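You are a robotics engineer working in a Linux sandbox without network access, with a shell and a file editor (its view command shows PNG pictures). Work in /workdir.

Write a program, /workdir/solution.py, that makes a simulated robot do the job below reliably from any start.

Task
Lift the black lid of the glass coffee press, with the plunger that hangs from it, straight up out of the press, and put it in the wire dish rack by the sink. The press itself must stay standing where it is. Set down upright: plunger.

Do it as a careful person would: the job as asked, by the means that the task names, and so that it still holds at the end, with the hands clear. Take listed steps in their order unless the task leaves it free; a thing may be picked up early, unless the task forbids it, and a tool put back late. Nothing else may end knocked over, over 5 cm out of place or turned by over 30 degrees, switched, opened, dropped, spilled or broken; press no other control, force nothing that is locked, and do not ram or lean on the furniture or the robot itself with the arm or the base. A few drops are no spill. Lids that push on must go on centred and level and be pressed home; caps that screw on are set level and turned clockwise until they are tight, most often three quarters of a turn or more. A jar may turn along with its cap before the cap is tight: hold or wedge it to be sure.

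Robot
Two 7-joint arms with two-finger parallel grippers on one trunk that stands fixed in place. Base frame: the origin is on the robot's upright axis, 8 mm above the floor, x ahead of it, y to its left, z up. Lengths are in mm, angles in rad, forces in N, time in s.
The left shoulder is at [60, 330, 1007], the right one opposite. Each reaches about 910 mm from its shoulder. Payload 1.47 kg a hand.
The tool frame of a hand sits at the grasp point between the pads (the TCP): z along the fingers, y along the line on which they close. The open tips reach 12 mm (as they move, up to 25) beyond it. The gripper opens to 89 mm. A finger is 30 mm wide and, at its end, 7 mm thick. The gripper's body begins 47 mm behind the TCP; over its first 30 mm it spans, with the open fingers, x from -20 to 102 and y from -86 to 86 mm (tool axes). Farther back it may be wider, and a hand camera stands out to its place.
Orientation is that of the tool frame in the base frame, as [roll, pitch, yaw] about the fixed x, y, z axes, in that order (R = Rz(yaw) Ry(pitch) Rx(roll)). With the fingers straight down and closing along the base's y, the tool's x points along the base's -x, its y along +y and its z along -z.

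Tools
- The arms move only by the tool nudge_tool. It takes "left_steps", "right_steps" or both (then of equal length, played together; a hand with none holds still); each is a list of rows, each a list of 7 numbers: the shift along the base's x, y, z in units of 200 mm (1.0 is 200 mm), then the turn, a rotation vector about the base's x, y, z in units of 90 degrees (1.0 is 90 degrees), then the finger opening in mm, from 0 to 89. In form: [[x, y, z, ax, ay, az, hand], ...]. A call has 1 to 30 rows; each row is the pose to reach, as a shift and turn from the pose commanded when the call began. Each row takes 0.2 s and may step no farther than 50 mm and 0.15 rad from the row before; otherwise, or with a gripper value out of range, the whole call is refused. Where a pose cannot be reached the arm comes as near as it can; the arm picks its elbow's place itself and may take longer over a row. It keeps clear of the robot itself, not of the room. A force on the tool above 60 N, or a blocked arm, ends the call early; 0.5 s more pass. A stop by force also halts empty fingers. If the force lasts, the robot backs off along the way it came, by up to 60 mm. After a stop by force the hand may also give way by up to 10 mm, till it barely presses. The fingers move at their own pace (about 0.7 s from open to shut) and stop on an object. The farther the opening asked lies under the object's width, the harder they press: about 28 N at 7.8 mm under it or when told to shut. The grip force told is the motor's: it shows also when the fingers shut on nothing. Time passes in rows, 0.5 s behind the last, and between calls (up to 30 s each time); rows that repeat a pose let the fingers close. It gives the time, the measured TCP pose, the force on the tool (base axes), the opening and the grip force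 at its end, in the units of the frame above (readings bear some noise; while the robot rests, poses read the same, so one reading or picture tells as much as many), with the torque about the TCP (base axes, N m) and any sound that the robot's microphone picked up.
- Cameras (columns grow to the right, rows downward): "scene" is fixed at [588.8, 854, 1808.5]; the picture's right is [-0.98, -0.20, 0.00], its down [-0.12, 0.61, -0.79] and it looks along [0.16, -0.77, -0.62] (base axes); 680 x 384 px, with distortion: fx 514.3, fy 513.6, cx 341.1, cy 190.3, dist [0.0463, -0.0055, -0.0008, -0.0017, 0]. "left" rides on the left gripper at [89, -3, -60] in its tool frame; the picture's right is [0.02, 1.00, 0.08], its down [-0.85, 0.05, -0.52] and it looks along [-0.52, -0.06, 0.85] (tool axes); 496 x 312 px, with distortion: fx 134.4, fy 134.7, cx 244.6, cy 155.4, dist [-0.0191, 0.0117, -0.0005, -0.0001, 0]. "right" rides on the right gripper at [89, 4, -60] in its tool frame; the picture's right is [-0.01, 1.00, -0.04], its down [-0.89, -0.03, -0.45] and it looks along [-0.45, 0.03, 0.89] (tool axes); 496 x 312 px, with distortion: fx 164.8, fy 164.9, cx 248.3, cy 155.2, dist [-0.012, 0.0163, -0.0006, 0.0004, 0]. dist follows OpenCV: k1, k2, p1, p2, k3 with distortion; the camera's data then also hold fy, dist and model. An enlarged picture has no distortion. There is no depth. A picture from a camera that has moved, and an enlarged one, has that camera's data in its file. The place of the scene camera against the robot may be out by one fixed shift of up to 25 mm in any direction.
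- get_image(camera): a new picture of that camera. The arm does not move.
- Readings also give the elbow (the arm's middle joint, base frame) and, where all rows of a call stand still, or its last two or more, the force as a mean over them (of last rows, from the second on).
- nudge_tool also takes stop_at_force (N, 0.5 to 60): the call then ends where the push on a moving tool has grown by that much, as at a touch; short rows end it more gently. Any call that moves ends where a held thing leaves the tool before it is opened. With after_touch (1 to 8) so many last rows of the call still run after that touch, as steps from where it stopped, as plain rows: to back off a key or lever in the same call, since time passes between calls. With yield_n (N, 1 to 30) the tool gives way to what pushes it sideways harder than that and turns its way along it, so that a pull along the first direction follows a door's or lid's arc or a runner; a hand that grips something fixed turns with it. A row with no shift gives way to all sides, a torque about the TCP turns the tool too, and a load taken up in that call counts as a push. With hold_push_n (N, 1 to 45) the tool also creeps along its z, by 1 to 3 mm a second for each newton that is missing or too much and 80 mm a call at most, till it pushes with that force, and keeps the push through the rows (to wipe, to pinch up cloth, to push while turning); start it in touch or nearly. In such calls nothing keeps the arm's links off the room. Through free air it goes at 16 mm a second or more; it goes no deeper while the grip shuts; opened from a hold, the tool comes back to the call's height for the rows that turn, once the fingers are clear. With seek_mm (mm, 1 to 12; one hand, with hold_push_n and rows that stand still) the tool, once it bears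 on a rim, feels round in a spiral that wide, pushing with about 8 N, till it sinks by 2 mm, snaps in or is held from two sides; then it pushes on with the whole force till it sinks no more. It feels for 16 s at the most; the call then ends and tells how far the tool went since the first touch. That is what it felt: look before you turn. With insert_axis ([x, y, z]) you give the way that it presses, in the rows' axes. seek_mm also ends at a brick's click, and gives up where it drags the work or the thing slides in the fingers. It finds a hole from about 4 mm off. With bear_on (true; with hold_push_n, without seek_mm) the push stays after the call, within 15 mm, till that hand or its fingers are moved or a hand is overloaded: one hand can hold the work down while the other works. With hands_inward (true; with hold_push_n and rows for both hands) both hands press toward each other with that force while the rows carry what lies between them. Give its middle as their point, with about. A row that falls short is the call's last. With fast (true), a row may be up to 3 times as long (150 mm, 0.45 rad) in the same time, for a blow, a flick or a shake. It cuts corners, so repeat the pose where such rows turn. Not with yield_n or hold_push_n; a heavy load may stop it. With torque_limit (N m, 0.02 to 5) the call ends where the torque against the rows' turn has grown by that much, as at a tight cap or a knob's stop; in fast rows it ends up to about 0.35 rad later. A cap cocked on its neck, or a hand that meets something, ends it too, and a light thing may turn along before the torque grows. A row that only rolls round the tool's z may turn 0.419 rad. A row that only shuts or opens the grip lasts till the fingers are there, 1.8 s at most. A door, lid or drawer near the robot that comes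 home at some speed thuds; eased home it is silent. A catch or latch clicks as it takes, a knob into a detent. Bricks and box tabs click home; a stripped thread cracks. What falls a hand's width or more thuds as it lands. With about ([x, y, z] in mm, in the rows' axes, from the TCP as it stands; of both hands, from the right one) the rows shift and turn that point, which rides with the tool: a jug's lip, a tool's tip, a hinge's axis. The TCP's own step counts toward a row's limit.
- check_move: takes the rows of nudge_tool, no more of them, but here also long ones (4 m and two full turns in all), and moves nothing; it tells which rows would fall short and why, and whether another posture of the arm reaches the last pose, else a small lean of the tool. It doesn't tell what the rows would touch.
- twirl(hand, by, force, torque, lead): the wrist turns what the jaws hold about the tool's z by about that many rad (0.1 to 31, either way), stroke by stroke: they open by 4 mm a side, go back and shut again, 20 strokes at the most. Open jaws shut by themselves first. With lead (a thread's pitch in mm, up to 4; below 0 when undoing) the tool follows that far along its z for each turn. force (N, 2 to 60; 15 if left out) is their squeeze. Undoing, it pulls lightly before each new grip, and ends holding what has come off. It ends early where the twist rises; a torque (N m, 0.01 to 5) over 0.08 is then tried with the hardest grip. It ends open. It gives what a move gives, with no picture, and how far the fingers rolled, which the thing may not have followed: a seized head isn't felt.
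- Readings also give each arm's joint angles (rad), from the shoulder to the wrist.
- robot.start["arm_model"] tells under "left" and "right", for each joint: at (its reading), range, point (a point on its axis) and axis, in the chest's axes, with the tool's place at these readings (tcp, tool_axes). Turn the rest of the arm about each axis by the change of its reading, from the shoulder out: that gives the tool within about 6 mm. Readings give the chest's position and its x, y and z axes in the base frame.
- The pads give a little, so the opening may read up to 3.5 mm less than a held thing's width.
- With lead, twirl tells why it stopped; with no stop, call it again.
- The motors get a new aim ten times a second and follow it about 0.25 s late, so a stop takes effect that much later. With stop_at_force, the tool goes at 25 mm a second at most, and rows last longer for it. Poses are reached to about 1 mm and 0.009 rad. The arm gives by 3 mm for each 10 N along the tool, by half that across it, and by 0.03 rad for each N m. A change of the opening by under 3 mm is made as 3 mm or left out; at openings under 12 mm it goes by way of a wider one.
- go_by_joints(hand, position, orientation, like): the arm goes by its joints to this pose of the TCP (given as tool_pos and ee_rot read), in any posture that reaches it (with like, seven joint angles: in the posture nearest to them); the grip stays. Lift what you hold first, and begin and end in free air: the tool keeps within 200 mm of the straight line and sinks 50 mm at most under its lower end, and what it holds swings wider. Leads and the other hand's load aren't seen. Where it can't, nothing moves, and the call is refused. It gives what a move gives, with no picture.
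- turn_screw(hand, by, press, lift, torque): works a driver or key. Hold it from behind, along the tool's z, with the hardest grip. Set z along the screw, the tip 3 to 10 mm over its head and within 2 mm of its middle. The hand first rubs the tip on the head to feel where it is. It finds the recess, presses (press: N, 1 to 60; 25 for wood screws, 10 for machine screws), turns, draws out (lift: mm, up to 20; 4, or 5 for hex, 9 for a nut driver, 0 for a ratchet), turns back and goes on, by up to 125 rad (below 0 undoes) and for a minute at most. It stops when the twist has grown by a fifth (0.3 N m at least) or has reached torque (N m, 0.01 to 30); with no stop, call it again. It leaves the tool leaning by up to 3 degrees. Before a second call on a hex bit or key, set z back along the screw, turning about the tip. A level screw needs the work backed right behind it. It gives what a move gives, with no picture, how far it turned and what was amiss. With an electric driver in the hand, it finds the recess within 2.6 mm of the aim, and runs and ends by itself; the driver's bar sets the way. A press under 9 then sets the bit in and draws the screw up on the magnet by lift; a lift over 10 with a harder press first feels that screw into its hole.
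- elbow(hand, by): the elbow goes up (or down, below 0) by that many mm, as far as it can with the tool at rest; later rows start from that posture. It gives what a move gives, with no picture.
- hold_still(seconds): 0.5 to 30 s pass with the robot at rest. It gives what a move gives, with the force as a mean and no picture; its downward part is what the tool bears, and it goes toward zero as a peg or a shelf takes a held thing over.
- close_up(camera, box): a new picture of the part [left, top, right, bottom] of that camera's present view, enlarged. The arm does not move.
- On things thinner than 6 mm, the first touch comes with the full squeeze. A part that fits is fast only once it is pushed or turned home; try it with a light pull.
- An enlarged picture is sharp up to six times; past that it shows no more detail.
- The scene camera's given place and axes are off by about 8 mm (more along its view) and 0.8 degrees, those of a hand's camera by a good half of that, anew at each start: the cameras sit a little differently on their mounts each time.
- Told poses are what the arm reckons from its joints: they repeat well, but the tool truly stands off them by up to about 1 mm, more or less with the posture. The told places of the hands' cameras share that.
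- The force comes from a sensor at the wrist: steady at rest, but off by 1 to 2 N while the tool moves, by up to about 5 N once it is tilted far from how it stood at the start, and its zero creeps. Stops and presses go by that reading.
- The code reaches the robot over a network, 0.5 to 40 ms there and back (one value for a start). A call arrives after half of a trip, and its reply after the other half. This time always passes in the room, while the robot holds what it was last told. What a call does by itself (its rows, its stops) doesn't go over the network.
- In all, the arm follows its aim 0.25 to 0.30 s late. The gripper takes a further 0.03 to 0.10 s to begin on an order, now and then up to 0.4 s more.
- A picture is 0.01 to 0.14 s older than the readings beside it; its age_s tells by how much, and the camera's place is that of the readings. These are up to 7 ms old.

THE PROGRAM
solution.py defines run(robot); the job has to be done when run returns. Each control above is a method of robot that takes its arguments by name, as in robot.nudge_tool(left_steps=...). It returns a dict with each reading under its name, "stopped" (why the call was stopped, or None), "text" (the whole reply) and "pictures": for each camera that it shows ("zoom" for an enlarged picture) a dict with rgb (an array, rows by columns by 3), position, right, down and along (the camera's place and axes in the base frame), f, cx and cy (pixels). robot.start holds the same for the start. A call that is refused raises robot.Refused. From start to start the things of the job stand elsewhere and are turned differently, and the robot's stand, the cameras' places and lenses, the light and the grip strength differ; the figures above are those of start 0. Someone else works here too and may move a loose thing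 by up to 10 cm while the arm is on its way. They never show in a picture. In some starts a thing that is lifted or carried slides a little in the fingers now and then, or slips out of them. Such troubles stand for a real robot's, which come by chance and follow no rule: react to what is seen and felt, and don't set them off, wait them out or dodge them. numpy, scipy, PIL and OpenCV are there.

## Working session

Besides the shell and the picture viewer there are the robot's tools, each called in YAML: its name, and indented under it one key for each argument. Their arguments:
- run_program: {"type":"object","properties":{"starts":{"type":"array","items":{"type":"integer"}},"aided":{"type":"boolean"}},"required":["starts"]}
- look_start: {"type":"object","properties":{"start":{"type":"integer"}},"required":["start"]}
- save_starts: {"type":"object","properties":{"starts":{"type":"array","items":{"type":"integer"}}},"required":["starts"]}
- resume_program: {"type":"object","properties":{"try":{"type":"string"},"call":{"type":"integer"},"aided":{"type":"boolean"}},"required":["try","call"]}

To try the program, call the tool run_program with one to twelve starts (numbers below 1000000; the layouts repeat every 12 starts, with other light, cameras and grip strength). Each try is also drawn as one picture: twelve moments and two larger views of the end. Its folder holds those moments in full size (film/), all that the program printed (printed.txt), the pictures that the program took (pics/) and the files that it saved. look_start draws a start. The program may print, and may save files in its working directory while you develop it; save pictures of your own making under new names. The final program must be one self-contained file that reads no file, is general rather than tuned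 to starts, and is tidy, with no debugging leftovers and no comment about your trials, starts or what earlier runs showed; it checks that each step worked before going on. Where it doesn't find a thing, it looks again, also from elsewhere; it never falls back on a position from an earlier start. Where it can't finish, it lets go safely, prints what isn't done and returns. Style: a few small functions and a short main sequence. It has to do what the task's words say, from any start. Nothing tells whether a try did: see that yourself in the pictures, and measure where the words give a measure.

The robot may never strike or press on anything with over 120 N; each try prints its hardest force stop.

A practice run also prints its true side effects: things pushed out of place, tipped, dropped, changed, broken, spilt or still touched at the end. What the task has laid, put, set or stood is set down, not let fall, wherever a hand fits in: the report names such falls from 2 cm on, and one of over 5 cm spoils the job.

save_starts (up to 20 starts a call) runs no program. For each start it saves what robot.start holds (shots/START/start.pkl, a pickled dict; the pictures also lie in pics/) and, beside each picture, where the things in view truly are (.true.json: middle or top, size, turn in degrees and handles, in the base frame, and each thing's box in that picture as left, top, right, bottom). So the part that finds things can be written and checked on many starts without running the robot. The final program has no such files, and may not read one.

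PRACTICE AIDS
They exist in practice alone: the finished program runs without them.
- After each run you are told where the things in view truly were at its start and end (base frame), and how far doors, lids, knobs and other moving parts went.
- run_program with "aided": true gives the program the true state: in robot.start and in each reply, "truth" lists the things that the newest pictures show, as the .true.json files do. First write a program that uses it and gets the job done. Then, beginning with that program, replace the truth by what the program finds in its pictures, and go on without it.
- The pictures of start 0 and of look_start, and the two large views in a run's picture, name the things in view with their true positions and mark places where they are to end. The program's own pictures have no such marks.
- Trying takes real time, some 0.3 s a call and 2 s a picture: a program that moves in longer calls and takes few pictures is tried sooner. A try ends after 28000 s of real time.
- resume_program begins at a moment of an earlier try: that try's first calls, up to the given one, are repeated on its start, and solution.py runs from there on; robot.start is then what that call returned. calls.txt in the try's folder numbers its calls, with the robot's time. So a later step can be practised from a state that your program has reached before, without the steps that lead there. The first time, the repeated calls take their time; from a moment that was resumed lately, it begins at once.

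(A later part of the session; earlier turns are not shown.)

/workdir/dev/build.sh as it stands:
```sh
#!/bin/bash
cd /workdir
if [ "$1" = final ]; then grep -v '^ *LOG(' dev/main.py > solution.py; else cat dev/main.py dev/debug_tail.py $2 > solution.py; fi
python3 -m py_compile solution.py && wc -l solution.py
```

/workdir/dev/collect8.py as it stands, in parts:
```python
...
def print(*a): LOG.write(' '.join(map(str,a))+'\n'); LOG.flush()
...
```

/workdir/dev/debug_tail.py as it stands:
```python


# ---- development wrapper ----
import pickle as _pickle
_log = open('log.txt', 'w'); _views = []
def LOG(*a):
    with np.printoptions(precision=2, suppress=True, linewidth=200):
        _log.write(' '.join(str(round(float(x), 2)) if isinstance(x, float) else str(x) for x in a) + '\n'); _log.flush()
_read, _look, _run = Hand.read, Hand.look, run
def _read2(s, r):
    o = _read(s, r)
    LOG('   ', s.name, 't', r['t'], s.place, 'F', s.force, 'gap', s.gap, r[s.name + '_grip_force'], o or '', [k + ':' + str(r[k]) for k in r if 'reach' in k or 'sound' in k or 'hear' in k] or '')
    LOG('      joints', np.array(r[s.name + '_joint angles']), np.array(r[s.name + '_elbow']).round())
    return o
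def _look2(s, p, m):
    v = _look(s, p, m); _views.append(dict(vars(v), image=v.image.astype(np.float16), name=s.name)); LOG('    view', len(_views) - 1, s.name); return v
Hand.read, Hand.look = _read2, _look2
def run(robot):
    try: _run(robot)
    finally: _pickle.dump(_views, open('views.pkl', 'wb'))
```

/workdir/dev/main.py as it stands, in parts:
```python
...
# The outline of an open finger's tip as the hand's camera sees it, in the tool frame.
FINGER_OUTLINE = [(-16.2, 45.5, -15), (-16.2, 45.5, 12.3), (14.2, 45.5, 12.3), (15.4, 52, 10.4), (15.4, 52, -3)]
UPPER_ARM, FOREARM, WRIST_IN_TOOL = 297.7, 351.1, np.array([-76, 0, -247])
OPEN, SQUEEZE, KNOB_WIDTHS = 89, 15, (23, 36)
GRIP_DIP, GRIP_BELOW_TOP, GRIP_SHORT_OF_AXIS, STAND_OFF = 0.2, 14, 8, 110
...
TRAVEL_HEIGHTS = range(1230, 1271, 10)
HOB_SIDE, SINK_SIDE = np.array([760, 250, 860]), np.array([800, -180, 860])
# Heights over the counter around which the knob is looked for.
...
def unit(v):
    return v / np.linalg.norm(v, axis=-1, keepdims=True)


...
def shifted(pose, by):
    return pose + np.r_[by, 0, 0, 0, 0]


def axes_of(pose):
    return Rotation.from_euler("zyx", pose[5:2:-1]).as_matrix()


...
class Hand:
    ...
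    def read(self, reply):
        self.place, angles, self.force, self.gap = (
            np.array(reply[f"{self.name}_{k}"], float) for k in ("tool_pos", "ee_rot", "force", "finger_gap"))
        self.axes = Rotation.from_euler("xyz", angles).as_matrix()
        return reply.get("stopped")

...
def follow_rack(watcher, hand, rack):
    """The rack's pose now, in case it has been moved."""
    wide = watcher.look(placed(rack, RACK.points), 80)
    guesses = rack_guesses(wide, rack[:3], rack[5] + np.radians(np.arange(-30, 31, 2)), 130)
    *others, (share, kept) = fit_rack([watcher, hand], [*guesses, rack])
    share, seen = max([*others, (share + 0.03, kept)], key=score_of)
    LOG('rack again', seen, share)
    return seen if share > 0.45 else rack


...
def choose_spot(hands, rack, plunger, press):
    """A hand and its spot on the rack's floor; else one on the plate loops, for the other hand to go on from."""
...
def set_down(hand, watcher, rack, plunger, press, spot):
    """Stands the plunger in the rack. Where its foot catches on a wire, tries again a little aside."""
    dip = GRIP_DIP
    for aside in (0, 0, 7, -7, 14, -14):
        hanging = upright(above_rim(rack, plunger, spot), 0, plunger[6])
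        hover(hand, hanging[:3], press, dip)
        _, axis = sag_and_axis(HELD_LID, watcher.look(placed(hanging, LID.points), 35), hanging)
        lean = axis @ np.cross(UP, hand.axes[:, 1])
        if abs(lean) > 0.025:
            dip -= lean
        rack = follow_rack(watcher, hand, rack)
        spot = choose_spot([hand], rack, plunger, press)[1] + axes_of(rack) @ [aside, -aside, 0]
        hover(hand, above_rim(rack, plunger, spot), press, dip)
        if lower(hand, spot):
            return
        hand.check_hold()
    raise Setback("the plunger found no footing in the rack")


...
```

```bash
cd /workdir && python3 - <<'E'
s=open('dev/main.py').read()
def rep(a,b):
    global s
    assert s.count(a)==1,a
    s=s.replace(a,b)
rep("return seen if share > 0.45 else rack","return seen if share > 0.3 else rack")
rep('''        rack = follow_rack(watcher, hand, rack)
        spot = choose_spot([hand], rack, plunger, press)[1] + axes_of(rack) @ [aside, -aside, 0]
''','''        before, rack = rack, follow_rack(watcher, hand, rack)
        spot = choose_spot([hand], rack, plunger, press)[1] + axes_of(rack) @ [aside, -aside, 0]
        if np.linalg.norm(rack[:3] - before[:3]) > 20:
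            continue
''')
rep('''"""Stands the plunger in the rack. Where its foot catches on a wire, tries again a little aside."""''',
    '''"""Stands the plunger in the rack. Looks again if the rack has moved, and goes aside if a wire is in the way."""''')
open('dev/main.py','w').write(s)
E
cat > dev/inj2.py <<'E'


_transfer, _done = transfer, []
def transfer(hands, rack, plunger, views, press):
    if not _done:
        _done.append(1)
        rng = np.random.default_rng(int(plunger[0] * 1000))
        d = rng.uniform(70, 100) * unit(np.r_[rng.normal(size=2), 0])
        t = rng.uniform(-0.3, 0.3)
        print('rack believed off by', d.round(), round(t, 2))
        rack = shifted(rack, d) + [0, 0, 0, 0, 0, t, 0]
    return _transfer(hands, rack, plunger, views, press)
E
dev/build.sh dbg dev/inj2.py; cp dev/main.py dev/main_v9.py
```

```text
722 solution.py
```

run_program:
  starts: [31,32,33,34,35,26]
  aided: true

```text
start 31: the program ran to its end; ended at 77 s after 60 calls; force stops 0; side effects: none; picture: runs/030_start31/film.png
truly, at the start (base frame, mm): plunger middle [732.0, 176.0, 988.0], turned -86.0 degrees; dish rack middle [765.0, -210.0, 916.0], turned 91.0 degrees; coffee press middle [733.0, 151.0, 954.0], turned -86.0 degrees
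truly, at the end (base frame, mm): plunger middle [824.0, -204.0, 980.0], turned -114.0 degrees; dish rack middle [765.0, -210.0, 916.0], turned 91.0 degrees; coffee press middle [734.0, 151.0, 954.0], turned -86.0 degrees; cooker back left knob middle [561.0, 415.0, 810.0], turned to 180.0 degrees (shut 180.0, open 0.0); cooker back right knob middle [558.0, 323.0, 810.0], turned to 180.0 degrees (shut 180.0, open 0.0); cooker front left knob middle [565.0, 506.0, 810.0], turned to 180.0 degrees (shut 180.0, open 0.0); cooker front right knob middle [555.0, 232.0, 810.0], turned to 180.0 degrees (shut 180.0, open 0.0); cooker oven dial middle [551.0, 141.0, 810.0], turned to 0.0 degrees (shut 0.0, open 260.0)
truly, parts that move: cooker back left knob turns from 180 (shut) to 0 (open) degrees: 180 at the start, 180 to 180 on the way, 180 at the end; cooker back right knob turns from 180 (shut) to 0 (open) degrees: 180 at the start, 180 to 180 on the way, 180 at the end; cooker front left knob turns from 180 (shut) to 0 (open) degrees: 180 at the start, 180 to 180 on the way, 180 at the end; cooker front right knob turns from 180 (shut) to 0 (open) degrees: 180 at the start, 180 to 180 on the way, 180 at the end; cooker oven dial turns from 0 (shut) to 260 (open) degrees: 0 at the start, 0 to 0 on the way, 0 at the end; galley sink tap spout turns from 0 (shut) to 60 (open) degrees: 0 at the start, 0 to 0 on the way, 0 at the end
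rack believed off by [ 33. -68.   0.] 0.2
The plunger stands upright in the dish rack.
Done.

start 32: the program ran to its end; ended at 79 s after 60 calls; force stops 0; side effects: none; picture: runs/030_start32/film.png
truly, at the start (base frame, mm): plunger middle [711.0, 224.0, 982.0], turned -101.0 degrees; dish rack middle [818.0, -231.0, 911.0], turned -175.0 degrees; coffee press middle [706.0, 200.0, 948.0], turned -101.0 degrees; cooker front left knob middle [551.0, 541.0, 805.0], turned to 180.0 degrees (shut 180.0, open 0.0)
truly, at the end (base frame, mm): plunger middle [786.0, -167.0, 974.0], turned -130.0 degrees; dish rack middle [818.0, -231.0, 911.0], turned -175.0 degrees; coffee press middle [706.0, 200.0, 948.0], turned -101.0 degrees; cooker back right knob middle [540.0, 358.0, 805.0], turned to 180.0 degrees (shut 180.0, open 0.0); cooker back left knob middle [546.0, 450.0, 805.0], turned to 180.0 degrees (shut 180.0, open 0.0); cooker front right knob middle [534.0, 267.0, 805.0], turned to 180.0 degrees (shut 180.0, open 0.0); cooker front left knob middle [551.0, 541.0, 805.0], turned to 180.0 degrees (shut 180.0, open 0.0); cooker oven dial middle [529.0, 176.0, 805.0], turned to 0.0 degrees (shut 0.0, open 260.0)
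truly, parts that move: cooker front left knob turns from 180 (shut) to 0 (open) degrees: 180 at the start, 180 to 180 on the way, 180 at the end; cooker back right knob turns from 180 (shut) to 0 (open) degrees: 180 at the start, 180 to 180 on the way, 180 at the end; cooker back left knob turns from 180 (shut) to 0 (open) degrees: 180 at the start, 180 to 180 on the way, 180 at the end; cooker front right knob turns from 180 (shut) to 0 (open) degrees: 180 at the start, 180 to 180 on the way, 180 at the end; cooker oven dial turns from 0 (shut) to 260 (open) degrees: 0 at the start, 0 to 0 on the way, 0 at the end
rack believed off by [43. 80.  0.] 0.14
The plunger stands upright in the dish rack.
Done.

start 33: the program ran to its end; ended at 80 s after 60 calls; force stops 0; side effects: none; picture: runs/030_start33/film.png
truly, at the start (base frame, mm): plunger middle [704.0, 201.0, 989.0], turned -96.0 degrees; dish rack middle [722.0, -253.0, 913.0], turned 176.0 degrees; coffee press middle [701.0, 176.0, 954.0], turned -96.0 degrees
truly, at the end (base frame, mm): plunger middle [697.0, -184.0, 980.0], turned -124.0 degrees; dish rack middle [722.0, -253.0, 913.0], turned 176.0 degrees; coffee press middle [701.0, 176.0, 954.0], turned -96.0 degrees; cooker back left knob middle [527.0, 430.0, 807.0], turned to 180.0 degrees (shut 180.0, open 0.0); cooker back right knob middle [523.0, 338.0, 807.0], turned to 180.0 degrees (shut 180.0, open 0.0); cooker front left knob middle [531.0, 521.0, 807.0], turned to 180.0 degrees (shut 180.0, open 0.0); cooker front right knob middle [518.0, 247.0, 807.0], turned to 180.0 degrees (shut 180.0, open 0.0); cooker oven dial middle [514.0, 156.0, 807.0], turned to -0.0 degrees (shut 0.0, open 260.0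)
truly, parts that move: cooker back left knob turns from 180 (shut) to 0 (open) degrees: 180 at the start, 180 to 180 on the way, 180 at the end; cooker back right knob turns from 180 (shut) to 0 (open) degrees: 180 at the start, 180 to 180 on the way, 180 at the end; cooker front left knob turns from 180 (shut) to 0 (open) degrees: 180 at the start, 180 to 180 on the way, 180 at the end; cooker front right knob turns from 180 (shut) to 0 (open) degrees: 180 at the start, 180 to 180 on the way, 180 at the end; cooker oven dial turns from 0 (shut) to 260 (open) degrees: -0 at the start, -0 to -0 on the way, -0 at the end
rack believed off by [-71.  11.   0.] -0.18
The plunger stands upright in the dish rack.
Done.

start 34: the program ran to its end; ended at 82 s after 60 calls; force stops 0; side effects: none; picture: runs/030_start34/film.png
truly, at the start (base frame, mm): plunger middle [724.0, 223.0, 998.0], turned -92.0 degrees; dish rack middle [853.0, -192.0, 920.0], turned -154.0 degrees; coffee press middle [723.0, 196.0, 962.0], turned -92.0 degrees
truly, at the end (base frame, mm): plunger middle [810.0, -138.0, 989.0], turned -114.0 degrees; dish rack middle [853.0, -192.0, 920.0], turned -154.0 degrees; coffee press middle [723.0, 196.0, 962.0], turned -92.0 degrees; cooker back left knob middle [535.0, 411.0, 814.0], turned to 180.0 degrees (shut 180.0, open 0.0); cooker back right knob middle [541.0, 320.0, 814.0], turned to 180.0 degrees (shut 180.0, open 0.0); cooker front left knob middle [529.0, 502.0, 814.0], turned to 180.0 degrees (shut 180.0, open 0.0); cooker front right knob middle [547.0, 229.0, 814.0], turned to 180.0 degrees (shut 180.0, open 0.0); cooker oven dial middle [553.0, 138.0, 814.0], turned to -0.0 degrees (shut 0.0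, open 260.0); pot lid middle [894.0, 484.0, 900.0], turned 143.0 degrees
truly, parts that move: cooker back left knob turns from 180 (shut) to 0 (open) degrees: 180 at the start, 180 to 180 on the way, 180 at the end; cooker back right knob turns from 180 (shut) to 0 (open) degrees: 180 at the start, 180 to 180 on the way, 180 at the end; cooker front left knob turns from 180 (shut) to 0 (open) degrees: 180 at the start, 180 to 180 on the way, 180 at the end; cooker front right knob turns from 180 (shut) to 0 (open) degrees: 180 at the start, 180 to 180 on the way, 180 at the end; cooker oven dial turns from 0 (shut) to 260 (open) degrees: -0 at the start, -0 to -0 on the way, -0 at the end
rack believed off by [-35. -73.   0.] -0.25
The plunger stands upright in the dish rack.
Done.

start 35: the program ran to its end; ended at 78 s after 60 calls; force stops 0; side effects: none; picture: runs/030_start35/film.png
truly, at the start (base frame, mm): plunger middle [754.0, 282.0, 991.0], turned -96.0 degrees; dish rack middle [855.0, -82.0, 911.0], turned -11.0 degrees; coffee press middle [751.0, 256.0, 954.0], turned -96.0 degrees
truly, at the end (base frame, mm): plunger middle [815.0, -139.0, 981.0], turned -124.0 degrees; dish rack middle [855.0, -82.0, 911.0], turned -11.0 degrees; coffee press middle [751.0, 256.0, 954.0], turned -96.0 degrees; cooker back right knob middle [551.0, 414.0, 805.0], turned to 180.0 degrees (shut 180.0, open 0.0); cooker front right knob middle [559.0, 323.0, 805.0], turned to 180.0 degrees (shut 180.0, open 0.0); cooker back left knob middle [543.0, 505.0, 805.0], turned to 180.0 degrees (shut 180.0, open 0.0); cooker oven dial middle [567.0, 232.0, 805.0], turned to -0.0 degrees (shut 0.0, open 260.0); cooker front left knob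 middle [535.0, 595.0, 805.0], turned to 180.0 degrees (shut 180.0, open 0.0)
truly, parts that move: cooker back right knob turns from 180 (shut) to 0 (open) degrees: 180 at the start, 180 to 180 on the way, 180 at the end; cooker front right knob turns from 180 (shut) to 0 (open) degrees: 180 at the start, 180 to 180 on the way, 180 at the end; cooker back left knob turns from 180 (shut) to 0 (open) degrees: 180 at the start, 180 to 180 on the way, 180 at the end; cooker oven dial turns from 0 (shut) to 260 (open) degrees: -0 at the start, -0 to -0 on the way, -0 at the end; cooker front left knob turns from 180 (shut) to 0 (open) degrees: 180 at the start, 180 to 180 on the way, 180 at the end; galley sink tap spout turns from 0 (shut) to 60 (open) degrees: 0 at the start, 0 to 0 on the way, 0 at the end
rack believed off by [ -3. -97.   0.] -0.16
The plunger stands upright in the dish rack.
Done.

start 26: the program ran to its end; ended at 77 s after 60 calls; force stops 0; side effects: none; picture: runs/030_start26/film.png
truly, at the start (base frame, mm): plunger middle [737.0, 179.0, 983.0], turned -106.0 degrees; dish rack middle [862.0, -180.0, 908.0], turned 1.0 degrees; coffee press middle [730.0, 154.0, 948.0], turned -106.0 degrees; cooker oven dial middle [546.0, 142.0, 802.0], turned to -0.0 degrees (shut 0.0, open 260.0); cooker front right knob middle [544.0, 233.0, 802.0], turned to 180.0 degrees (shut 180.0, open 0.0)
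truly, at the end (base frame, mm): plunger middle [825.0, -255.0, 974.0], turned -134.0 degrees; dish rack middle [862.0, -180.0, 908.0], turned 1.0 degrees; coffee press middle [730.0, 154.0, 948.0], turned -106.0 degrees; cooker back left knob middle [540.0, 416.0, 802.0], turned to 180.0 degrees (shut 180.0, open 0.0); cooker back right knob middle [542.0, 324.0, 802.0], turned to 180.0 degrees (shut 180.0, open 0.0); cooker front left knob middle [539.0, 507.0, 802.0], turned to 180.0 degrees (shut 180.0, open 0.0); cooker front right knob middle [544.0, 233.0, 802.0], turned to 180.0 degrees (shut 180.0, open 0.0); cooker oven dial middle [546.0, 142.0, 802.0], turned to -0.0 degrees (shut 0.0, open 260.0)
truly, parts that move: cooker oven dial turns from 0 (shut) to 260 (open) degrees: -0 at the start, -0 to -0 on the way, -0 at the end; cooker front right knob turns from 180 (shut) to 0 (open) degrees: 180 at the start, 180 to 180 on the way, 180 at the end; cooker back left knob turns from 180 (shut) to 0 (open) degrees: 180 at the start, 180 to 180 on the way, 180 at the end; cooker back right knob turns from 180 (shut) to 0 (open) degrees: 180 at the start, 180 to 180 on the way, 180 at the end; cooker front left knob turns from 180 (shut) to 0 (open) degrees: 180 at the start, 180 to 180 on the way, 180 at the end; galley sink tap spout turns from 0 (shut) to 60 (open) degrees: 0 at the start, 0 to 0 on the way, 0 at the end
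rack believed off by [-34. -90.   0.] -0.23
The plunger stands upright in the dish rack.
Done.
```

```bash
cd /workdir && python3 - <<'E'
s=open('dev/main.py').read()
def rep(a,b):
    global s
    assert s.count(a)==1,a
    s=s.replace(a,b)
rep("HOB_SIDE, SINK_SIDE =","# The middles of the two stretches of the counter that are searched.\nHOB_SIDE, SINK_SIDE =")
rep("""(15.4, 52, -3)]
UPPER_ARM""","""(15.4, 52, -3)]

UPPER_ARM""")
open('dev/main.py','w').write(s)
E
cp dev/main.py dev/main_v10.py; dev/build.sh final; grep -nE 'LOG|pickle|open\(|truth|debug|trial' solution.py; awk 'length>120' solution.py; python3 -m pyflakes solution.py 2>&1 | head -3; grep -n '#' solution.py; python3 - <<'E'
import ast,re
s=open('/workdir/solution.py').read();t=ast.parse(s)
names=[n.name for n in ast.walk(t) if isinstance(n,(ast.FunctionDef,ast.ClassDef))]+[n.id for a in t.body if isinstance(a,ast.Assign) for g in a.targets for n in ast.walk(g) if isinstance(n,ast.Name)]
print('unused',[n for n in names if len(re.findall(r'\b'+n+r'\b',s))<2])
print('longest',sorted(((n.end_lineno-n.lineno+1,n.name) for n in ast.walk(t) if isinstance(n,ast.FunctionDef)))[-4:])
E
```

```text
679 solution.py
python3.13: No module named pyflakes
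16:# The plunger's origin is the top of its knob. Profiles are (depth below it, radius).
23:# The rack's origin is the middle of its footprint, with x along its length.
27:# The outline of an open finger's tip as the hand's camera sees it, in the tool frame.
34:# Where the hands wait and watch the counter from: place, heading and dip.
37:# The middles of the two stretches of the counter that are searched.
39:# Heights over the counter around which the knob is looked for.
41:# Further looks: a shift of the posts and a shift of the area that is searched.
50:# Geometry
83:# Models and their fit to pictures
285:# The hands
410:# Finding things
502:# Planning
541:# The steps
unused ['run']
longest [(19, 'set_down'), (21, 'transfer'), (23, 'rack_guesses'), (24, 'fit')]
```

run_program:
  starts: [20004,20005,20006,20007,20008,20009,20010,20011,20012,20013,20014,20015]

```text
start 20004: the program ran to its end; ended at 74 s after 55 calls; force stops 0; side effects: none; picture: runs/031_start20004/film.png
truly, at the start (base frame, mm): plunger middle [749.0, 195.0, 977.0], turned -99.0 degrees; dish rack middle [869.0, -185.0, 905.0], turned -13.0 degrees; coffee press middle [745.0, 170.0, 943.0], turned -99.0 degrees
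truly, at the end (base frame, mm): plunger middle [761.0, -224.0, 969.0], turned -126.0 degrees; dish rack middle [869.0, -185.0, 905.0], turned -13.0 degrees; coffee press middle [745.0, 170.0, 943.0], turned -99.0 degrees; cooker back left knob middle [551.0, 416.0, 799.0], turned to 180.0 degrees (shut 180.0, open 0.0); cooker back right knob middle [554.0, 324.0, 799.0], turned to 180.0 degrees (shut 180.0, open 0.0); cooker front left knob middle [548.0, 507.0, 799.0], turned to 180.0 degrees (shut 180.0, open 0.0); cooker front right knob middle [557.0, 233.0, 799.0], turned to 180.0 degrees (shut 180.0, open 0.0); cooker oven dial middle [560.0, 142.0, 799.0], turned to 0.0 degrees (shut 0.0, open 260.0)
truly, parts that move: cooker back left knob turns from 180 (shut) to 0 (open) degrees: 180 at the start, 180 to 180 on the way, 180 at the end; cooker back right knob turns from 180 (shut) to 0 (open) degrees: 180 at the start, 180 to 180 on the way, 180 at the end; cooker front left knob turns from 180 (shut) to 0 (open) degrees: 180 at the start, 180 to 180 on the way, 180 at the end; cooker front right knob turns from 180 (shut) to 0 (open) degrees: 180 at the start, 180 to 180 on the way, 180 at the end; cooker oven dial turns from 0 (shut) to 260 (open) degrees: 0 at the start, 0 to 0 on the way, 0 at the end
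The plunger stands upright in the dish rack.
Done.

start 20005: the program ran to its end; ended at 114 s after 88 calls; force stops 0; side effects: none; picture: runs/031_start20005/film.png
truly, at the start (base frame, mm): plunger middle [726.0, 233.0, 984.0], turned -105.0 degrees; dish rack middle [871.0, -155.0, 907.0], turned 26.0 degrees; coffee press middle [719.0, 208.0, 948.0], turned -105.0 degrees
truly, at the end (base frame, mm): plunger middle [871.0, -231.0, 974.0], turned -136.0 degrees; dish rack middle [871.0, -155.0, 907.0], turned 26.0 degrees; coffee press middle [719.0, 208.0, 948.0], turned -105.0 degrees; cooker back left knob middle [536.0, 433.0, 801.0], turned to 180.0 degrees (shut 180.0, open 0.0); cooker back right knob middle [543.0, 342.0, 801.0], turned to 180.0 degrees (shut 180.0, open 0.0); cooker front left knob middle [530.0, 524.0, 801.0], turned to 180.0 degrees (shut 180.0, open 0.0); cooker front right knob middle [549.0, 250.0, 801.0], turned to 180.0 degrees (shut 180.0, open 0.0); cooker oven dial middle [555.0, 159.0, 801.0], turned to -0.0 degrees (shut 0.0, open 260.0)
truly, parts that move: cooker back left knob turns from 180 (shut) to 0 (open) degrees: 180 at the start, 180 to 180 on the way, 180 at the end; cooker back right knob turns from 180 (shut) to 0 (open) degrees: 180 at the start, 180 to 180 on the way, 180 at the end; cooker front left knob turns from 180 (shut) to 0 (open) degrees: 180 at the start, 180 to 180 on the way, 180 at the end; cooker front right knob turns from 180 (shut) to 0 (open) degrees: 180 at the start, 180 to 180 on the way, 180 at the end; cooker oven dial turns from 0 (shut) to 260 (open) degrees: -0 at the start, -0 to -0 on the way, -0 at the end; galley sink tap spout turns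 from 0 (shut) to 60 (open) degrees: 0 at the start, 0 to 0 on the way, 0 at the end
The plunger stands upright in the dish rack.
Done.

start 20006: the program ran to its end; ended at 71 s after 55 calls; force stops 0; side effects: none; picture: runs/031_start20006/film.png
truly, at the start (base frame, mm): plunger middle [737.0, 179.0, 983.0], turned -106.0 degrees; dish rack middle [862.0, -180.0, 908.0], turned 1.0 degrees; coffee press middle [730.0, 154.0, 948.0], turned -106.0 degrees
truly, at the end (base frame, mm): plunger middle [826.0, -248.0, 974.0], turned -136.0 degrees; dish rack middle [862.0, -180.0, 908.0], turned 1.0 degrees; coffee press middle [730.0, 154.0, 948.0], turned -106.0 degrees; cooker back left knob middle [540.0, 416.0, 802.0], turned to 180.0 degrees (shut 180.0, open 0.0); cooker back right knob middle [542.0, 324.0, 802.0], turned to 180.0 degrees (shut 180.0, open 0.0); cooker front left knob middle [539.0, 507.0, 802.0], turned to 180.0 degrees (shut 180.0, open 0.0); cooker front right knob middle [544.0, 233.0, 802.0], turned to 180.0 degrees (shut 180.0, open 0.0); cooker oven dial middle [546.0, 142.0, 802.0], turned to -0.0 degrees (shut 0.0, open 260.0)
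truly, parts that move: cooker back left knob turns from 180 (shut) to 0 (open) degrees: 180 at the start, 180 to 180 on the way, 180 at the end; cooker back right knob turns from 180 (shut) to 0 (open) degrees: 180 at the start, 180 to 180 on the way, 180 at the end; cooker front left knob turns from 180 (shut) to 0 (open) degrees: 180 at the start, 180 to 180 on the way, 180 at the end; cooker front right knob turns from 180 (shut) to 0 (open) degrees: 180 at the start, 180 to 180 on the way, 180 at the end; cooker oven dial turns from 0 (shut) to 260 (open) degrees: -0 at the start, -0 to -0 on the way, -0 at the end; galley sink tap spout turns from 0 (shut) to 60 (open) degrees: 0 at the start, 0 to 0 on the way, 0 at the end
The plunger stands upright in the dish rack.
Done.

start 20007: the program ran to its end; ended at 72 s after 55 calls; force stops 0; side effects: none; picture: runs/031_start20007/film.png
truly, at the start (base frame, mm): plunger middle [739.0, 308.0, 987.0], turned -100.0 degrees; dish rack middle [887.0, -80.0, 911.0], turned 97.0 degrees; coffee press middle [734.0, 282.0, 951.0], turned -100.0 degrees
truly, at the end (base frame, mm): plunger middle [814.0, 39.0, 978.0], turned -117.0 degrees; dish rack middle [887.0, -80.0, 911.0], turned 97.0 degrees; coffee press middle [734.0, 282.0, 951.0], turned -100.0 degrees; cooker back right knob middle [536.0, 424.0, 805.0], turned to 180.0 degrees (shut 180.0, open 0.0); cooker front right knob middle [546.0, 333.0, 805.0], turned to 180.0 degrees (shut 180.0, open 0.0); cooker back left knob middle [527.0, 515.0, 805.0], turned to 180.0 degrees (shut 180.0, open 0.0); cooker oven dial middle [555.0, 242.0, 805.0], turned to 0.0 degrees (shut 0.0, open 260.0); cooker front left knob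 middle [518.0, 605.0, 805.0], turned to 180.0 degrees (shut 180.0, open 0.0)
truly, parts that move: cooker back right knob turns from 180 (shut) to 0 (open) degrees: 180 at the start, 180 to 180 on the way, 180 at the end; cooker front right knob turns from 180 (shut) to 0 (open) degrees: 180 at the start, 180 to 180 on the way, 180 at the end; cooker back left knob turns from 180 (shut) to 0 (open) degrees: 180 at the start, 180 to 180 on the way, 180 at the end; cooker oven dial turns from 0 (shut) to 260 (open) degrees: 0 at the start, 0 to 0 on the way, 0 at the end; cooker front left knob turns from 180 (shut) to 0 (open) degrees: 180 at the start, 180 to 180 on the way, 180 at the end
The plunger stands upright in the dish rack.
Done.

start 20008: the program ran to its end; ended at 74 s after 55 calls; force stops 0; side effects: none; picture: runs/031_start20008/film.png
truly, at the start (base frame, mm): plunger middle [739.0, 218.0, 1001.0], turned -90.0 degrees; dish rack middle [816.0, -192.0, 920.0], turned -174.0 degrees; coffee press middle [739.0, 191.0, 964.0], turned -90.0 degrees; cooker front left knob middle [541.0, 512.0, 814.0], turned to 180.0 degrees (shut 180.0, open 0.0)
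truly, at the end (base frame, mm): plunger middle [781.0, -129.0, 991.0], turned -114.0 degrees; dish rack middle [816.0, -192.0, 920.0], turned -174.0 degrees; coffee press middle [739.0, 191.0, 964.0], turned -90.0 degrees; cooker back left knob middle [542.0, 421.0, 814.0], turned to 180.0 degrees (shut 180.0, open 0.0); cooker back right knob middle [542.0, 330.0, 814.0], turned to 180.0 degrees (shut 180.0, open 0.0); cooker front left knob middle [541.0, 512.0, 814.0], turned to 180.0 degrees (shut 180.0, open 0.0); cooker front right knob middle [543.0, 239.0, 814.0], turned to 180.0 degrees (shut 180.0, open 0.0); cooker oven dial middle [543.0, 147.0, 814.0], turned to 0.0 degrees (shut 0.0, open 260.0)
truly, parts that move: cooker front left knob turns from 180 (shut) to 0 (open) degrees: 180 at the start, 180 to 180 on the way, 180 at the end; cooker back left knob turns from 180 (shut) to 0 (open) degrees: 180 at the start, 180 to 180 on the way, 180 at the end; cooker back right knob turns from 180 (shut) to 0 (open) degrees: 180 at the start, 180 to 180 on the way, 180 at the end; cooker front right knob turns from 180 (shut) to 0 (open) degrees: 180 at the start, 180 to 180 on the way, 180 at the end; cooker oven dial turns from 0 (shut) to 260 (open) degrees: 0 at the start, 0 to 0 on the way, 0 at the end
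The plunger stands upright in the dish rack.
Done.

start 20009: the program ran to its end; ended at 72 s after 55 calls; force stops 0; side effects: none; picture: runs/031_start20009/film.png
truly, at the start (base frame, mm): plunger middle [758.0, 256.0, 983.0], turned -81.0 degrees; dish rack middle [895.0, -201.0, 909.0], turned 107.0 degrees; coffee press middle [762.0, 231.0, 948.0], turned -81.0 degrees
truly, at the end (base frame, mm): plunger middle [818.0, -96.0, 974.0], turned -107.0 degrees; dish rack middle [895.0, -201.0, 909.0], turned 107.0 degrees; coffee press middle [762.0, 231.0, 948.0], turned -81.0 degrees; cooker back right knob middle [567.0, 349.0, 803.0], turned to 180.0 degrees (shut 180.0, open 0.0); cooker back left knob middle [562.0, 440.0, 803.0], turned to 180.0 degrees (shut 180.0, open 0.0); cooker front right knob middle [572.0, 257.0, 803.0], turned to 180.0 degrees (shut 180.0, open 0.0); cooker front left knob middle [557.0, 531.0, 803.0], turned to 180.0 degrees (shut 180.0, open 0.0); cooker oven dial middle [577.0, 166.0, 803.0], turned to -0.0 degrees (shut 0.0, open 260.0)
truly, parts that move: cooker back right knob turns from 180 (shut) to 0 (open) degrees: 180 at the start, 180 to 180 on the way, 180 at the end; cooker back left knob turns from 180 (shut) to 0 (open) degrees: 180 at the start, 180 to 180 on the way, 180 at the end; cooker front right knob turns from 180 (shut) to 0 (open) degrees: 180 at the start, 180 to 180 on the way, 180 at the end; cooker front left knob turns from 180 (shut) to 0 (open) degrees: 180 at the start, 180 to 180 on the way, 180 at the end; cooker oven dial turns from 0 (shut) to 260 (open) degrees: -0 at the start, -0 to -0 on the way, -0 at the end
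The plunger stands upright in the dish rack.
Done.

start 20010: the program ran to its end; ended at 74 s after 55 calls; force stops 0; side effects: none; picture: runs/031_start20010/film.png
truly, at the start (base frame, mm): plunger middle [689.0, 256.0, 989.0], turned -93.0 degrees; dish rack middle [787.0, -179.0, 913.0], turned 22.0 degrees; coffee press middle [688.0, 230.0, 953.0], turned -93.0 degrees
truly, at the end (base frame, mm): plunger middle [699.0, -282.0, 980.0], turned -123.0 degrees; dish rack middle [787.0, -179.0, 913.0], turned 22.0 degrees; coffee press middle [688.0, 230.0, 954.0], turned -93.0 degrees; cooker back right knob middle [507.0, 368.0, 807.0], turned to 180.0 degrees (shut 180.0, open 0.0); cooker back left knob middle [507.0, 459.0, 807.0], turned to 180.0 degrees (shut 180.0, open 0.0); cooker front right knob middle [507.0, 277.0, 807.0], turned to 180.0 degrees (shut 180.0, open 0.0); cooker front left knob middle [508.0, 550.0, 807.0], turned to 180.0 degrees (shut 180.0, open 0.0); cooker oven dial middle [506.0, 185.0, 807.0], turned to -0.0 degrees (shut 0.0, open 260.0)
truly, parts that move: cooker back right knob turns from 180 (shut) to 0 (open) degrees: 180 at the start, 180 to 180 on the way, 180 at the end; cooker back left knob turns from 180 (shut) to 0 (open) degrees: 180 at the start, 180 to 180 on the way, 180 at the end; cooker front right knob turns from 180 (shut) to 0 (open) degrees: 180 at the start, 180 to 180 on the way, 180 at the end; cooker front left knob turns from 180 (shut) to 0 (open) degrees: 180 at the start, 180 to 180 on the way, 180 at the end; cooker oven dial turns from 0 (shut) to 260 (open) degrees: -0 at the start, -0 to -0 on the way, -0 at the end; galley sink tap spout turns from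 0 (shut) to 60 (open) degrees: 0 at the start, 0 to 0 on the way, 0 at the end
The plunger stands upright in the dish rack.
Done.

start 20011: the program ran to its end; ended at 71 s after 55 calls; force stops 0; side effects: none; picture: runs/031_start20011/film.png
truly, at the start (base frame, mm): plunger middle [732.0, 176.0, 988.0], turned -86.0 degrees; dish rack middle [765.0, -210.0, 916.0], turned 91.0 degrees; coffee press middle [733.0, 151.0, 954.0], turned -86.0 degrees
truly, at the end (base frame, mm): plunger middle [830.0, -116.0, 980.0], turned -107.0 degrees; dish rack middle [765.0, -210.0, 916.0], turned 91.0 degrees; coffee press middle [733.0, 151.0, 954.0], turned -86.0 degrees; cooker back left knob middle [561.0, 415.0, 810.0], turned to 180.0 degrees (shut 180.0, open 0.0); cooker back right knob middle [558.0, 323.0, 810.0], turned to 180.0 degrees (shut 180.0, open 0.0); cooker front left knob middle [565.0, 506.0, 810.0], turned to 180.0 degrees (shut 180.0, open 0.0); cooker front right knob middle [555.0, 232.0, 810.0], turned to 180.0 degrees (shut 180.0, open 0.0); cooker oven dial middle [551.0, 141.0, 810.0], turned to -0.0 degrees (shut 0.0, open 260.0)
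truly, parts that move: cooker back left knob turns from 180 (shut) to 0 (open) degrees: 180 at the start, 180 to 180 on the way, 180 at the end; cooker back right knob turns from 180 (shut) to 0 (open) degrees: 180 at the start, 180 to 180 on the way, 180 at the end; cooker front left knob turns from 180 (shut) to 0 (open) degrees: 180 at the start, 180 to 180 on the way, 180 at the end; cooker front right knob turns from 180 (shut) to 0 (open) degrees: 180 at the start, 180 to 180 on the way, 180 at the end; cooker oven dial turns from 0 (shut) to 260 (open) degrees: -0 at the start, -0 to -0 on the way, -0 at the end
The plunger stands upright in the dish rack.
Done.

start 20012: the program ran to its end; ended at 73 s after 55 calls; force stops 0; side effects: none; picture: runs/031_start20012/film.png
truly, at the start (base frame, mm): plunger middle [711.0, 224.0, 982.0], turned -101.0 degrees; dish rack middle [818.0, -231.0, 911.0], turned -175.0 degrees; coffee press middle [706.0, 200.0, 948.0], turned -101.0 degrees
truly, at the end (base frame, mm): plunger middle [783.0, -172.0, 974.0], turned -127.0 degrees; dish rack middle [818.0, -231.0, 911.0], turned -175.0 degrees; coffee press middle [706.0, 200.0, 948.0], turned -101.0 degrees; cooker back right knob middle [540.0, 358.0, 805.0], turned to 180.0 degrees (shut 180.0, open 0.0); cooker back left knob middle [546.0, 450.0, 805.0], turned to 180.0 degrees (shut 180.0, open 0.0); cooker front right knob middle [534.0, 267.0, 805.0], turned to 180.0 degrees (shut 180.0, open 0.0); cooker front left knob middle [551.0, 541.0, 805.0], turned to 180.0 degrees (shut 180.0, open 0.0); cooker oven dial middle [529.0, 176.0, 805.0], turned to -0.0 degrees (shut 0.0, open 260.0)
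truly, parts that move: cooker back right knob turns from 180 (shut) to 0 (open) degrees: 180 at the start, 180 to 180 on the way, 180 at the end; cooker back left knob turns from 180 (shut) to 0 (open) degrees: 180 at the start, 180 to 180 on the way, 180 at the end; cooker front right knob turns from 180 (shut) to 0 (open) degrees: 180 at the start, 180 to 180 on the way, 180 at the end; cooker front left knob turns from 180 (shut) to 0 (open) degrees: 180 at the start, 180 to 180 on the way, 180 at the end; cooker oven dial turns from 0 (shut) to 260 (open) degrees: -0 at the start, -0 to -0 on the way, -0 at the end
The plunger stands upright in the dish rack.
Done.

start 20013: the program ran to its end; ended at 76 s after 55 calls; force stops 0; side effects: none; picture: runs/031_start20013/film.png
truly, at the start (base frame, mm): plunger middle [704.0, 201.0, 989.0], turned -96.0 degrees; dish rack middle [722.0, -253.0, 913.0], turned 176.0 degrees; coffee press middle [701.0, 176.0, 954.0], turned -96.0 degrees
truly, at the end (base frame, mm): plunger middle [697.0, -184.0, 980.0], turned -123.0 degrees; dish rack middle [722.0, -253.0, 913.0], turned 176.0 degrees; coffee press middle [701.0, 176.0, 954.0], turned -96.0 degrees; cooker back left knob middle [527.0, 430.0, 807.0], turned to 180.0 degrees (shut 180.0, open 0.0); cooker back right knob middle [523.0, 338.0, 807.0], turned to 180.0 degrees (shut 180.0, open 0.0); cooker front left knob middle [531.0, 521.0, 807.0], turned to 180.0 degrees (shut 180.0, open 0.0); cooker front right knob middle [518.0, 247.0, 807.0], turned to 180.0 degrees (shut 180.0, open 0.0); cooker oven dial middle [514.0, 156.0, 807.0], turned to 0.0 degrees (shut 0.0, open 260.0)
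truly, parts that move: cooker back left knob turns from 180 (shut) to 0 (open) degrees: 180 at the start, 180 to 180 on the way, 180 at the end; cooker back right knob turns from 180 (shut) to 0 (open) degrees: 180 at the start, 180 to 180 on the way, 180 at the end; cooker front left knob turns from 180 (shut) to 0 (open) degrees: 180 at the start, 180 to 180 on the way, 180 at the end; cooker front right knob turns from 180 (shut) to 0 (open) degrees: 180 at the start, 180 to 180 on the way, 180 at the end; cooker oven dial turns from 0 (shut) to 260 (open) degrees: 0 at the start, 0 to 0 on the way, 0 at the end
The plunger stands upright in the dish rack.
Done.

start 20014: the program ran to its end; ended at 74 s after 55 calls; force stops 0; side effects: none; picture: runs/031_start20014/film.png
truly, at the start (base frame, mm): plunger middle [724.0, 223.0, 998.0], turned -92.0 degrees; dish rack middle [853.0, -192.0, 920.0], turned -154.0 degrees; coffee press middle [723.0, 196.0, 962.0], turned -92.0 degrees
truly, at the end (base frame, mm): plunger middle [809.0, -141.0, 989.0], turned -116.0 degrees; dish rack middle [853.0, -192.0, 920.0], turned -154.0 degrees; coffee press middle [723.0, 196.0, 962.0], turned -92.0 degrees; cooker back left knob middle [535.0, 411.0, 814.0], turned to 180.0 degrees (shut 180.0, open 0.0); cooker back right knob middle [541.0, 320.0, 814.0], turned to 180.0 degrees (shut 180.0, open 0.0); cooker front left knob middle [529.0, 502.0, 814.0], turned to 180.0 degrees (shut 180.0, open 0.0); cooker front right knob middle [547.0, 229.0, 814.0], turned to 180.0 degrees (shut 180.0, open 0.0); cooker oven dial middle [553.0, 138.0, 814.0], turned to 0.0 degrees (shut 0.0, open 260.0); pot lid middle [894.0, 485.0, 900.0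], turned 143.0 degrees
truly, parts that move: cooker back left knob turns from 180 (shut) to 0 (open) degrees: 180 at the start, 180 to 180 on the way, 180 at the end; cooker back right knob turns from 180 (shut) to 0 (open) degrees: 180 at the start, 180 to 180 on the way, 180 at the end; cooker front left knob turns from 180 (shut) to 0 (open) degrees: 180 at the start, 180 to 180 on the way, 180 at the end; cooker front right knob turns from 180 (shut) to 0 (open) degrees: 180 at the start, 180 to 180 on the way, 180 at the end; cooker oven dial turns from 0 (shut) to 260 (open) degrees: 0 at the start, 0 to 0 on the way, 0 at the end
The plunger stands upright in the dish rack.
Done.

start 20015: the program ran to its end; ended at 72 s after 55 calls; force stops 0; side effects: none; picture: runs/031_start20015/film.png
truly, at the start (base frame, mm): plunger middle [754.0, 283.0, 991.0], turned -96.0 degrees; dish rack middle [855.0, -82.0, 911.0], turned -11.0 degrees; coffee press middle [751.0, 256.0, 954.0], turned -96.0 degrees
truly, at the end (base frame, mm): plunger middle [811.0, -145.0, 981.0], turned -125.0 degrees; dish rack middle [855.0, -82.0, 911.0], turned -11.0 degrees; coffee press middle [751.0, 256.0, 954.0], turned -96.0 degrees; cooker back right knob middle [550.0, 414.0, 805.0], turned to 180.0 degrees (shut 180.0, open 0.0); cooker front right knob middle [558.0, 323.0, 805.0], turned to 180.0 degrees (shut 180.0, open 0.0); cooker back left knob middle [542.0, 505.0, 805.0], turned to 180.0 degrees (shut 180.0, open 0.0); cooker oven dial middle [567.0, 232.0, 805.0], turned to -0.0 degrees (shut 0.0, open 260.0); cooker front left knob middle [534.0, 596.0, 805.0], turned to 180.0 degrees (shut 180.0, open 0.0)
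truly, parts that move: cooker back right knob turns from 180 (shut) to 0 (open) degrees: 180 at the start, 180 to 180 on the way, 180 at the end; cooker front right knob turns from 180 (shut) to 0 (open) degrees: 180 at the start, 180 to 180 on the way, 180 at the end; cooker back left knob turns from 180 (shut) to 0 (open) degrees: 180 at the start, 180 to 180 on the way, 180 at the end; cooker oven dial turns from 0 (shut) to 260 (open) degrees: -0 at the start, -0 to -0 on the way, -0 at the end; cooker front left knob turns from 180 (shut) to 0 (open) degrees: 180 at the start, 180 to 180 on the way, 180 at the end
The plunger stands upright in the dish rack.
Done.
```

```bash
cd /workdir && python3 - <<'E'
import glob,cv2,numpy as np
ims=[]
for d in sorted(glob.glob('runs/031_*')):
    f=cv2.imread(d+'/film.png');im=cv2.resize(f[600:,640:],(440,275),interpolation=cv2.INTER_AREA)
    cv2.putText(im,d[-5:],(5,18),0,0.6,(255,255,255),2);ims.append(im)
cv2.imwrite('dev/m1.png',np.vstack([np.hstack(ims[i:i+3]) for i in range(0,12,3)]))
E
cmp solution.py runs/031_start20005/solution.py && echo same; grep -v close_up runs/031_start20005/calls.txt | cut -c1-90 | sed -n 16,24p
```

```text
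same
31 43.8 s nudge_tool
33 45.3 s nudge_tool
34 47.4 s nudge_tool
35 50.8 s nudge_tool
40 54.9 s nudge_tool
41 58.0 s nudge_tool
42 60.0 s nudge_tool
43 61.7 s nudge_tool
44 63.3 s nudge_tool
```

View /workdir/dev/m1.png

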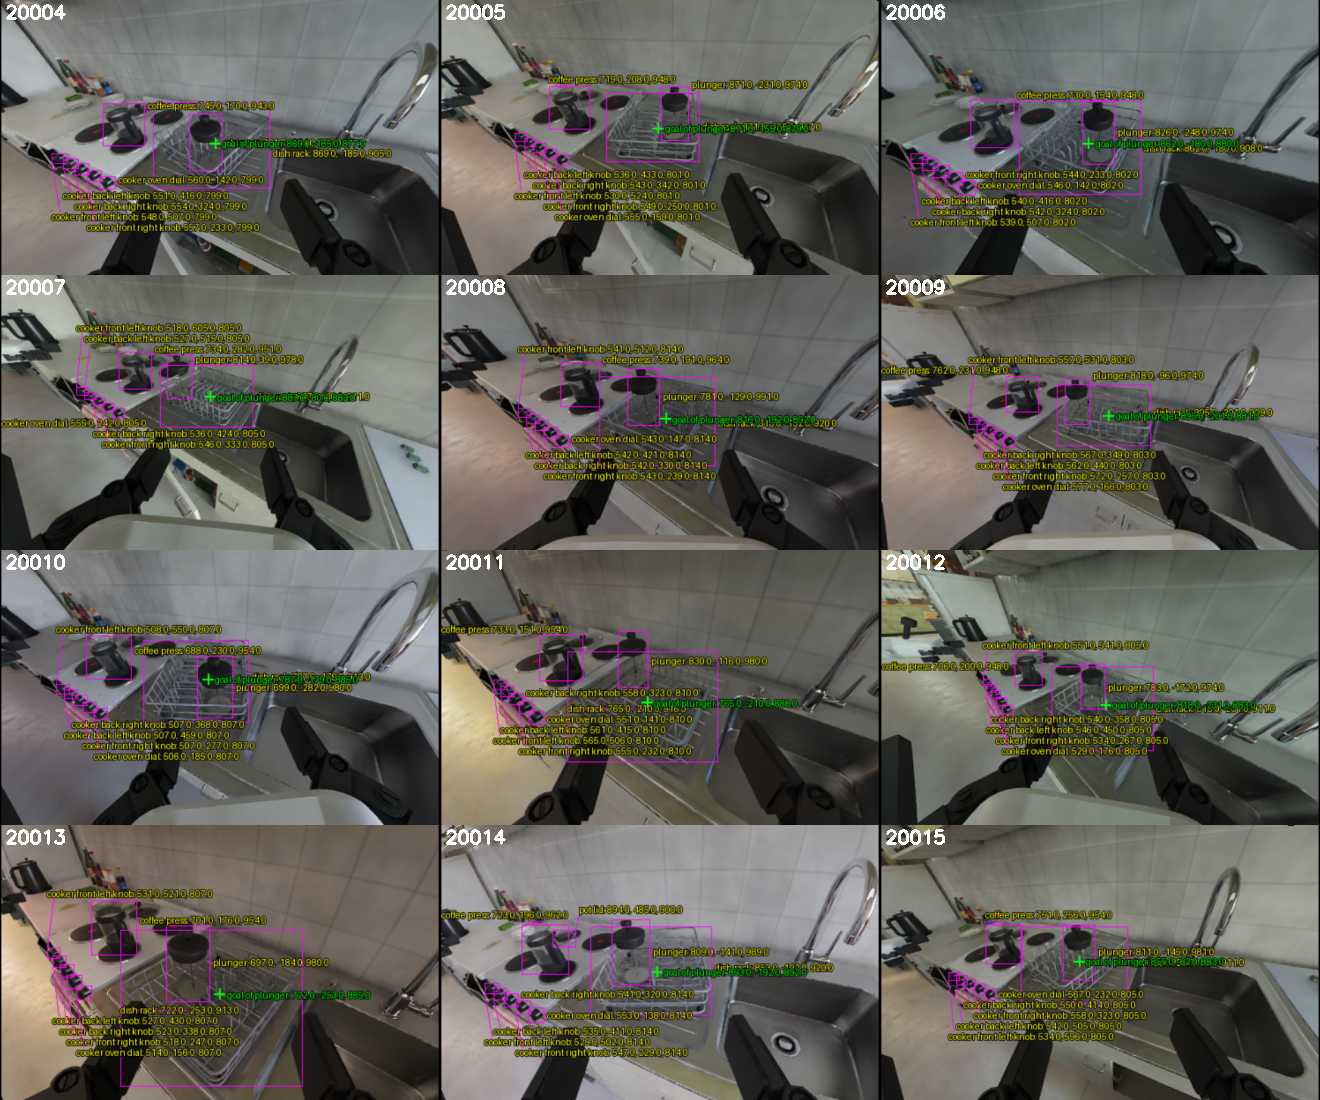

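View /workdir/runs/031_start20005/film.png

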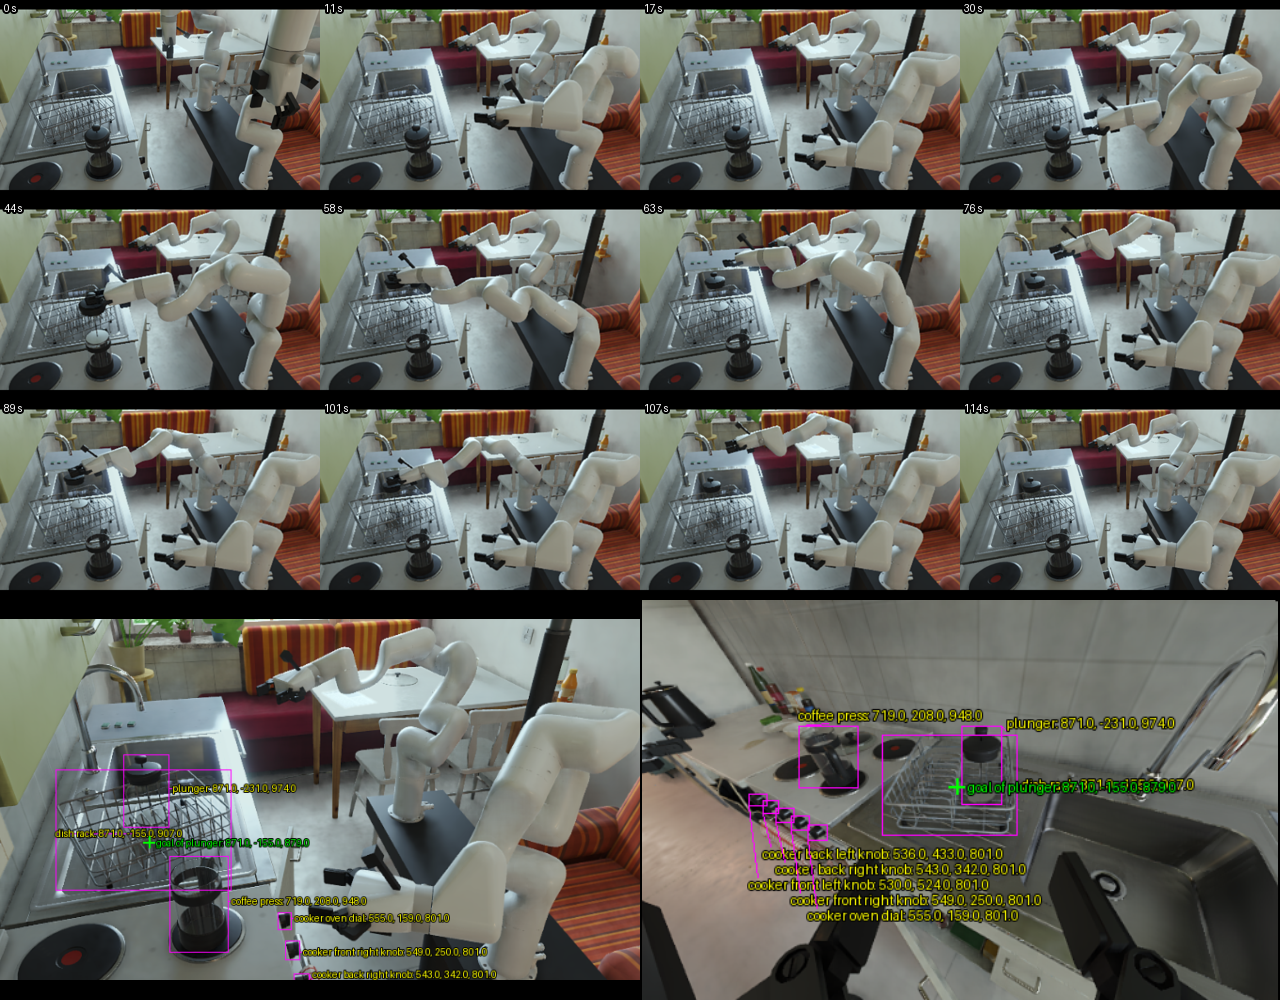

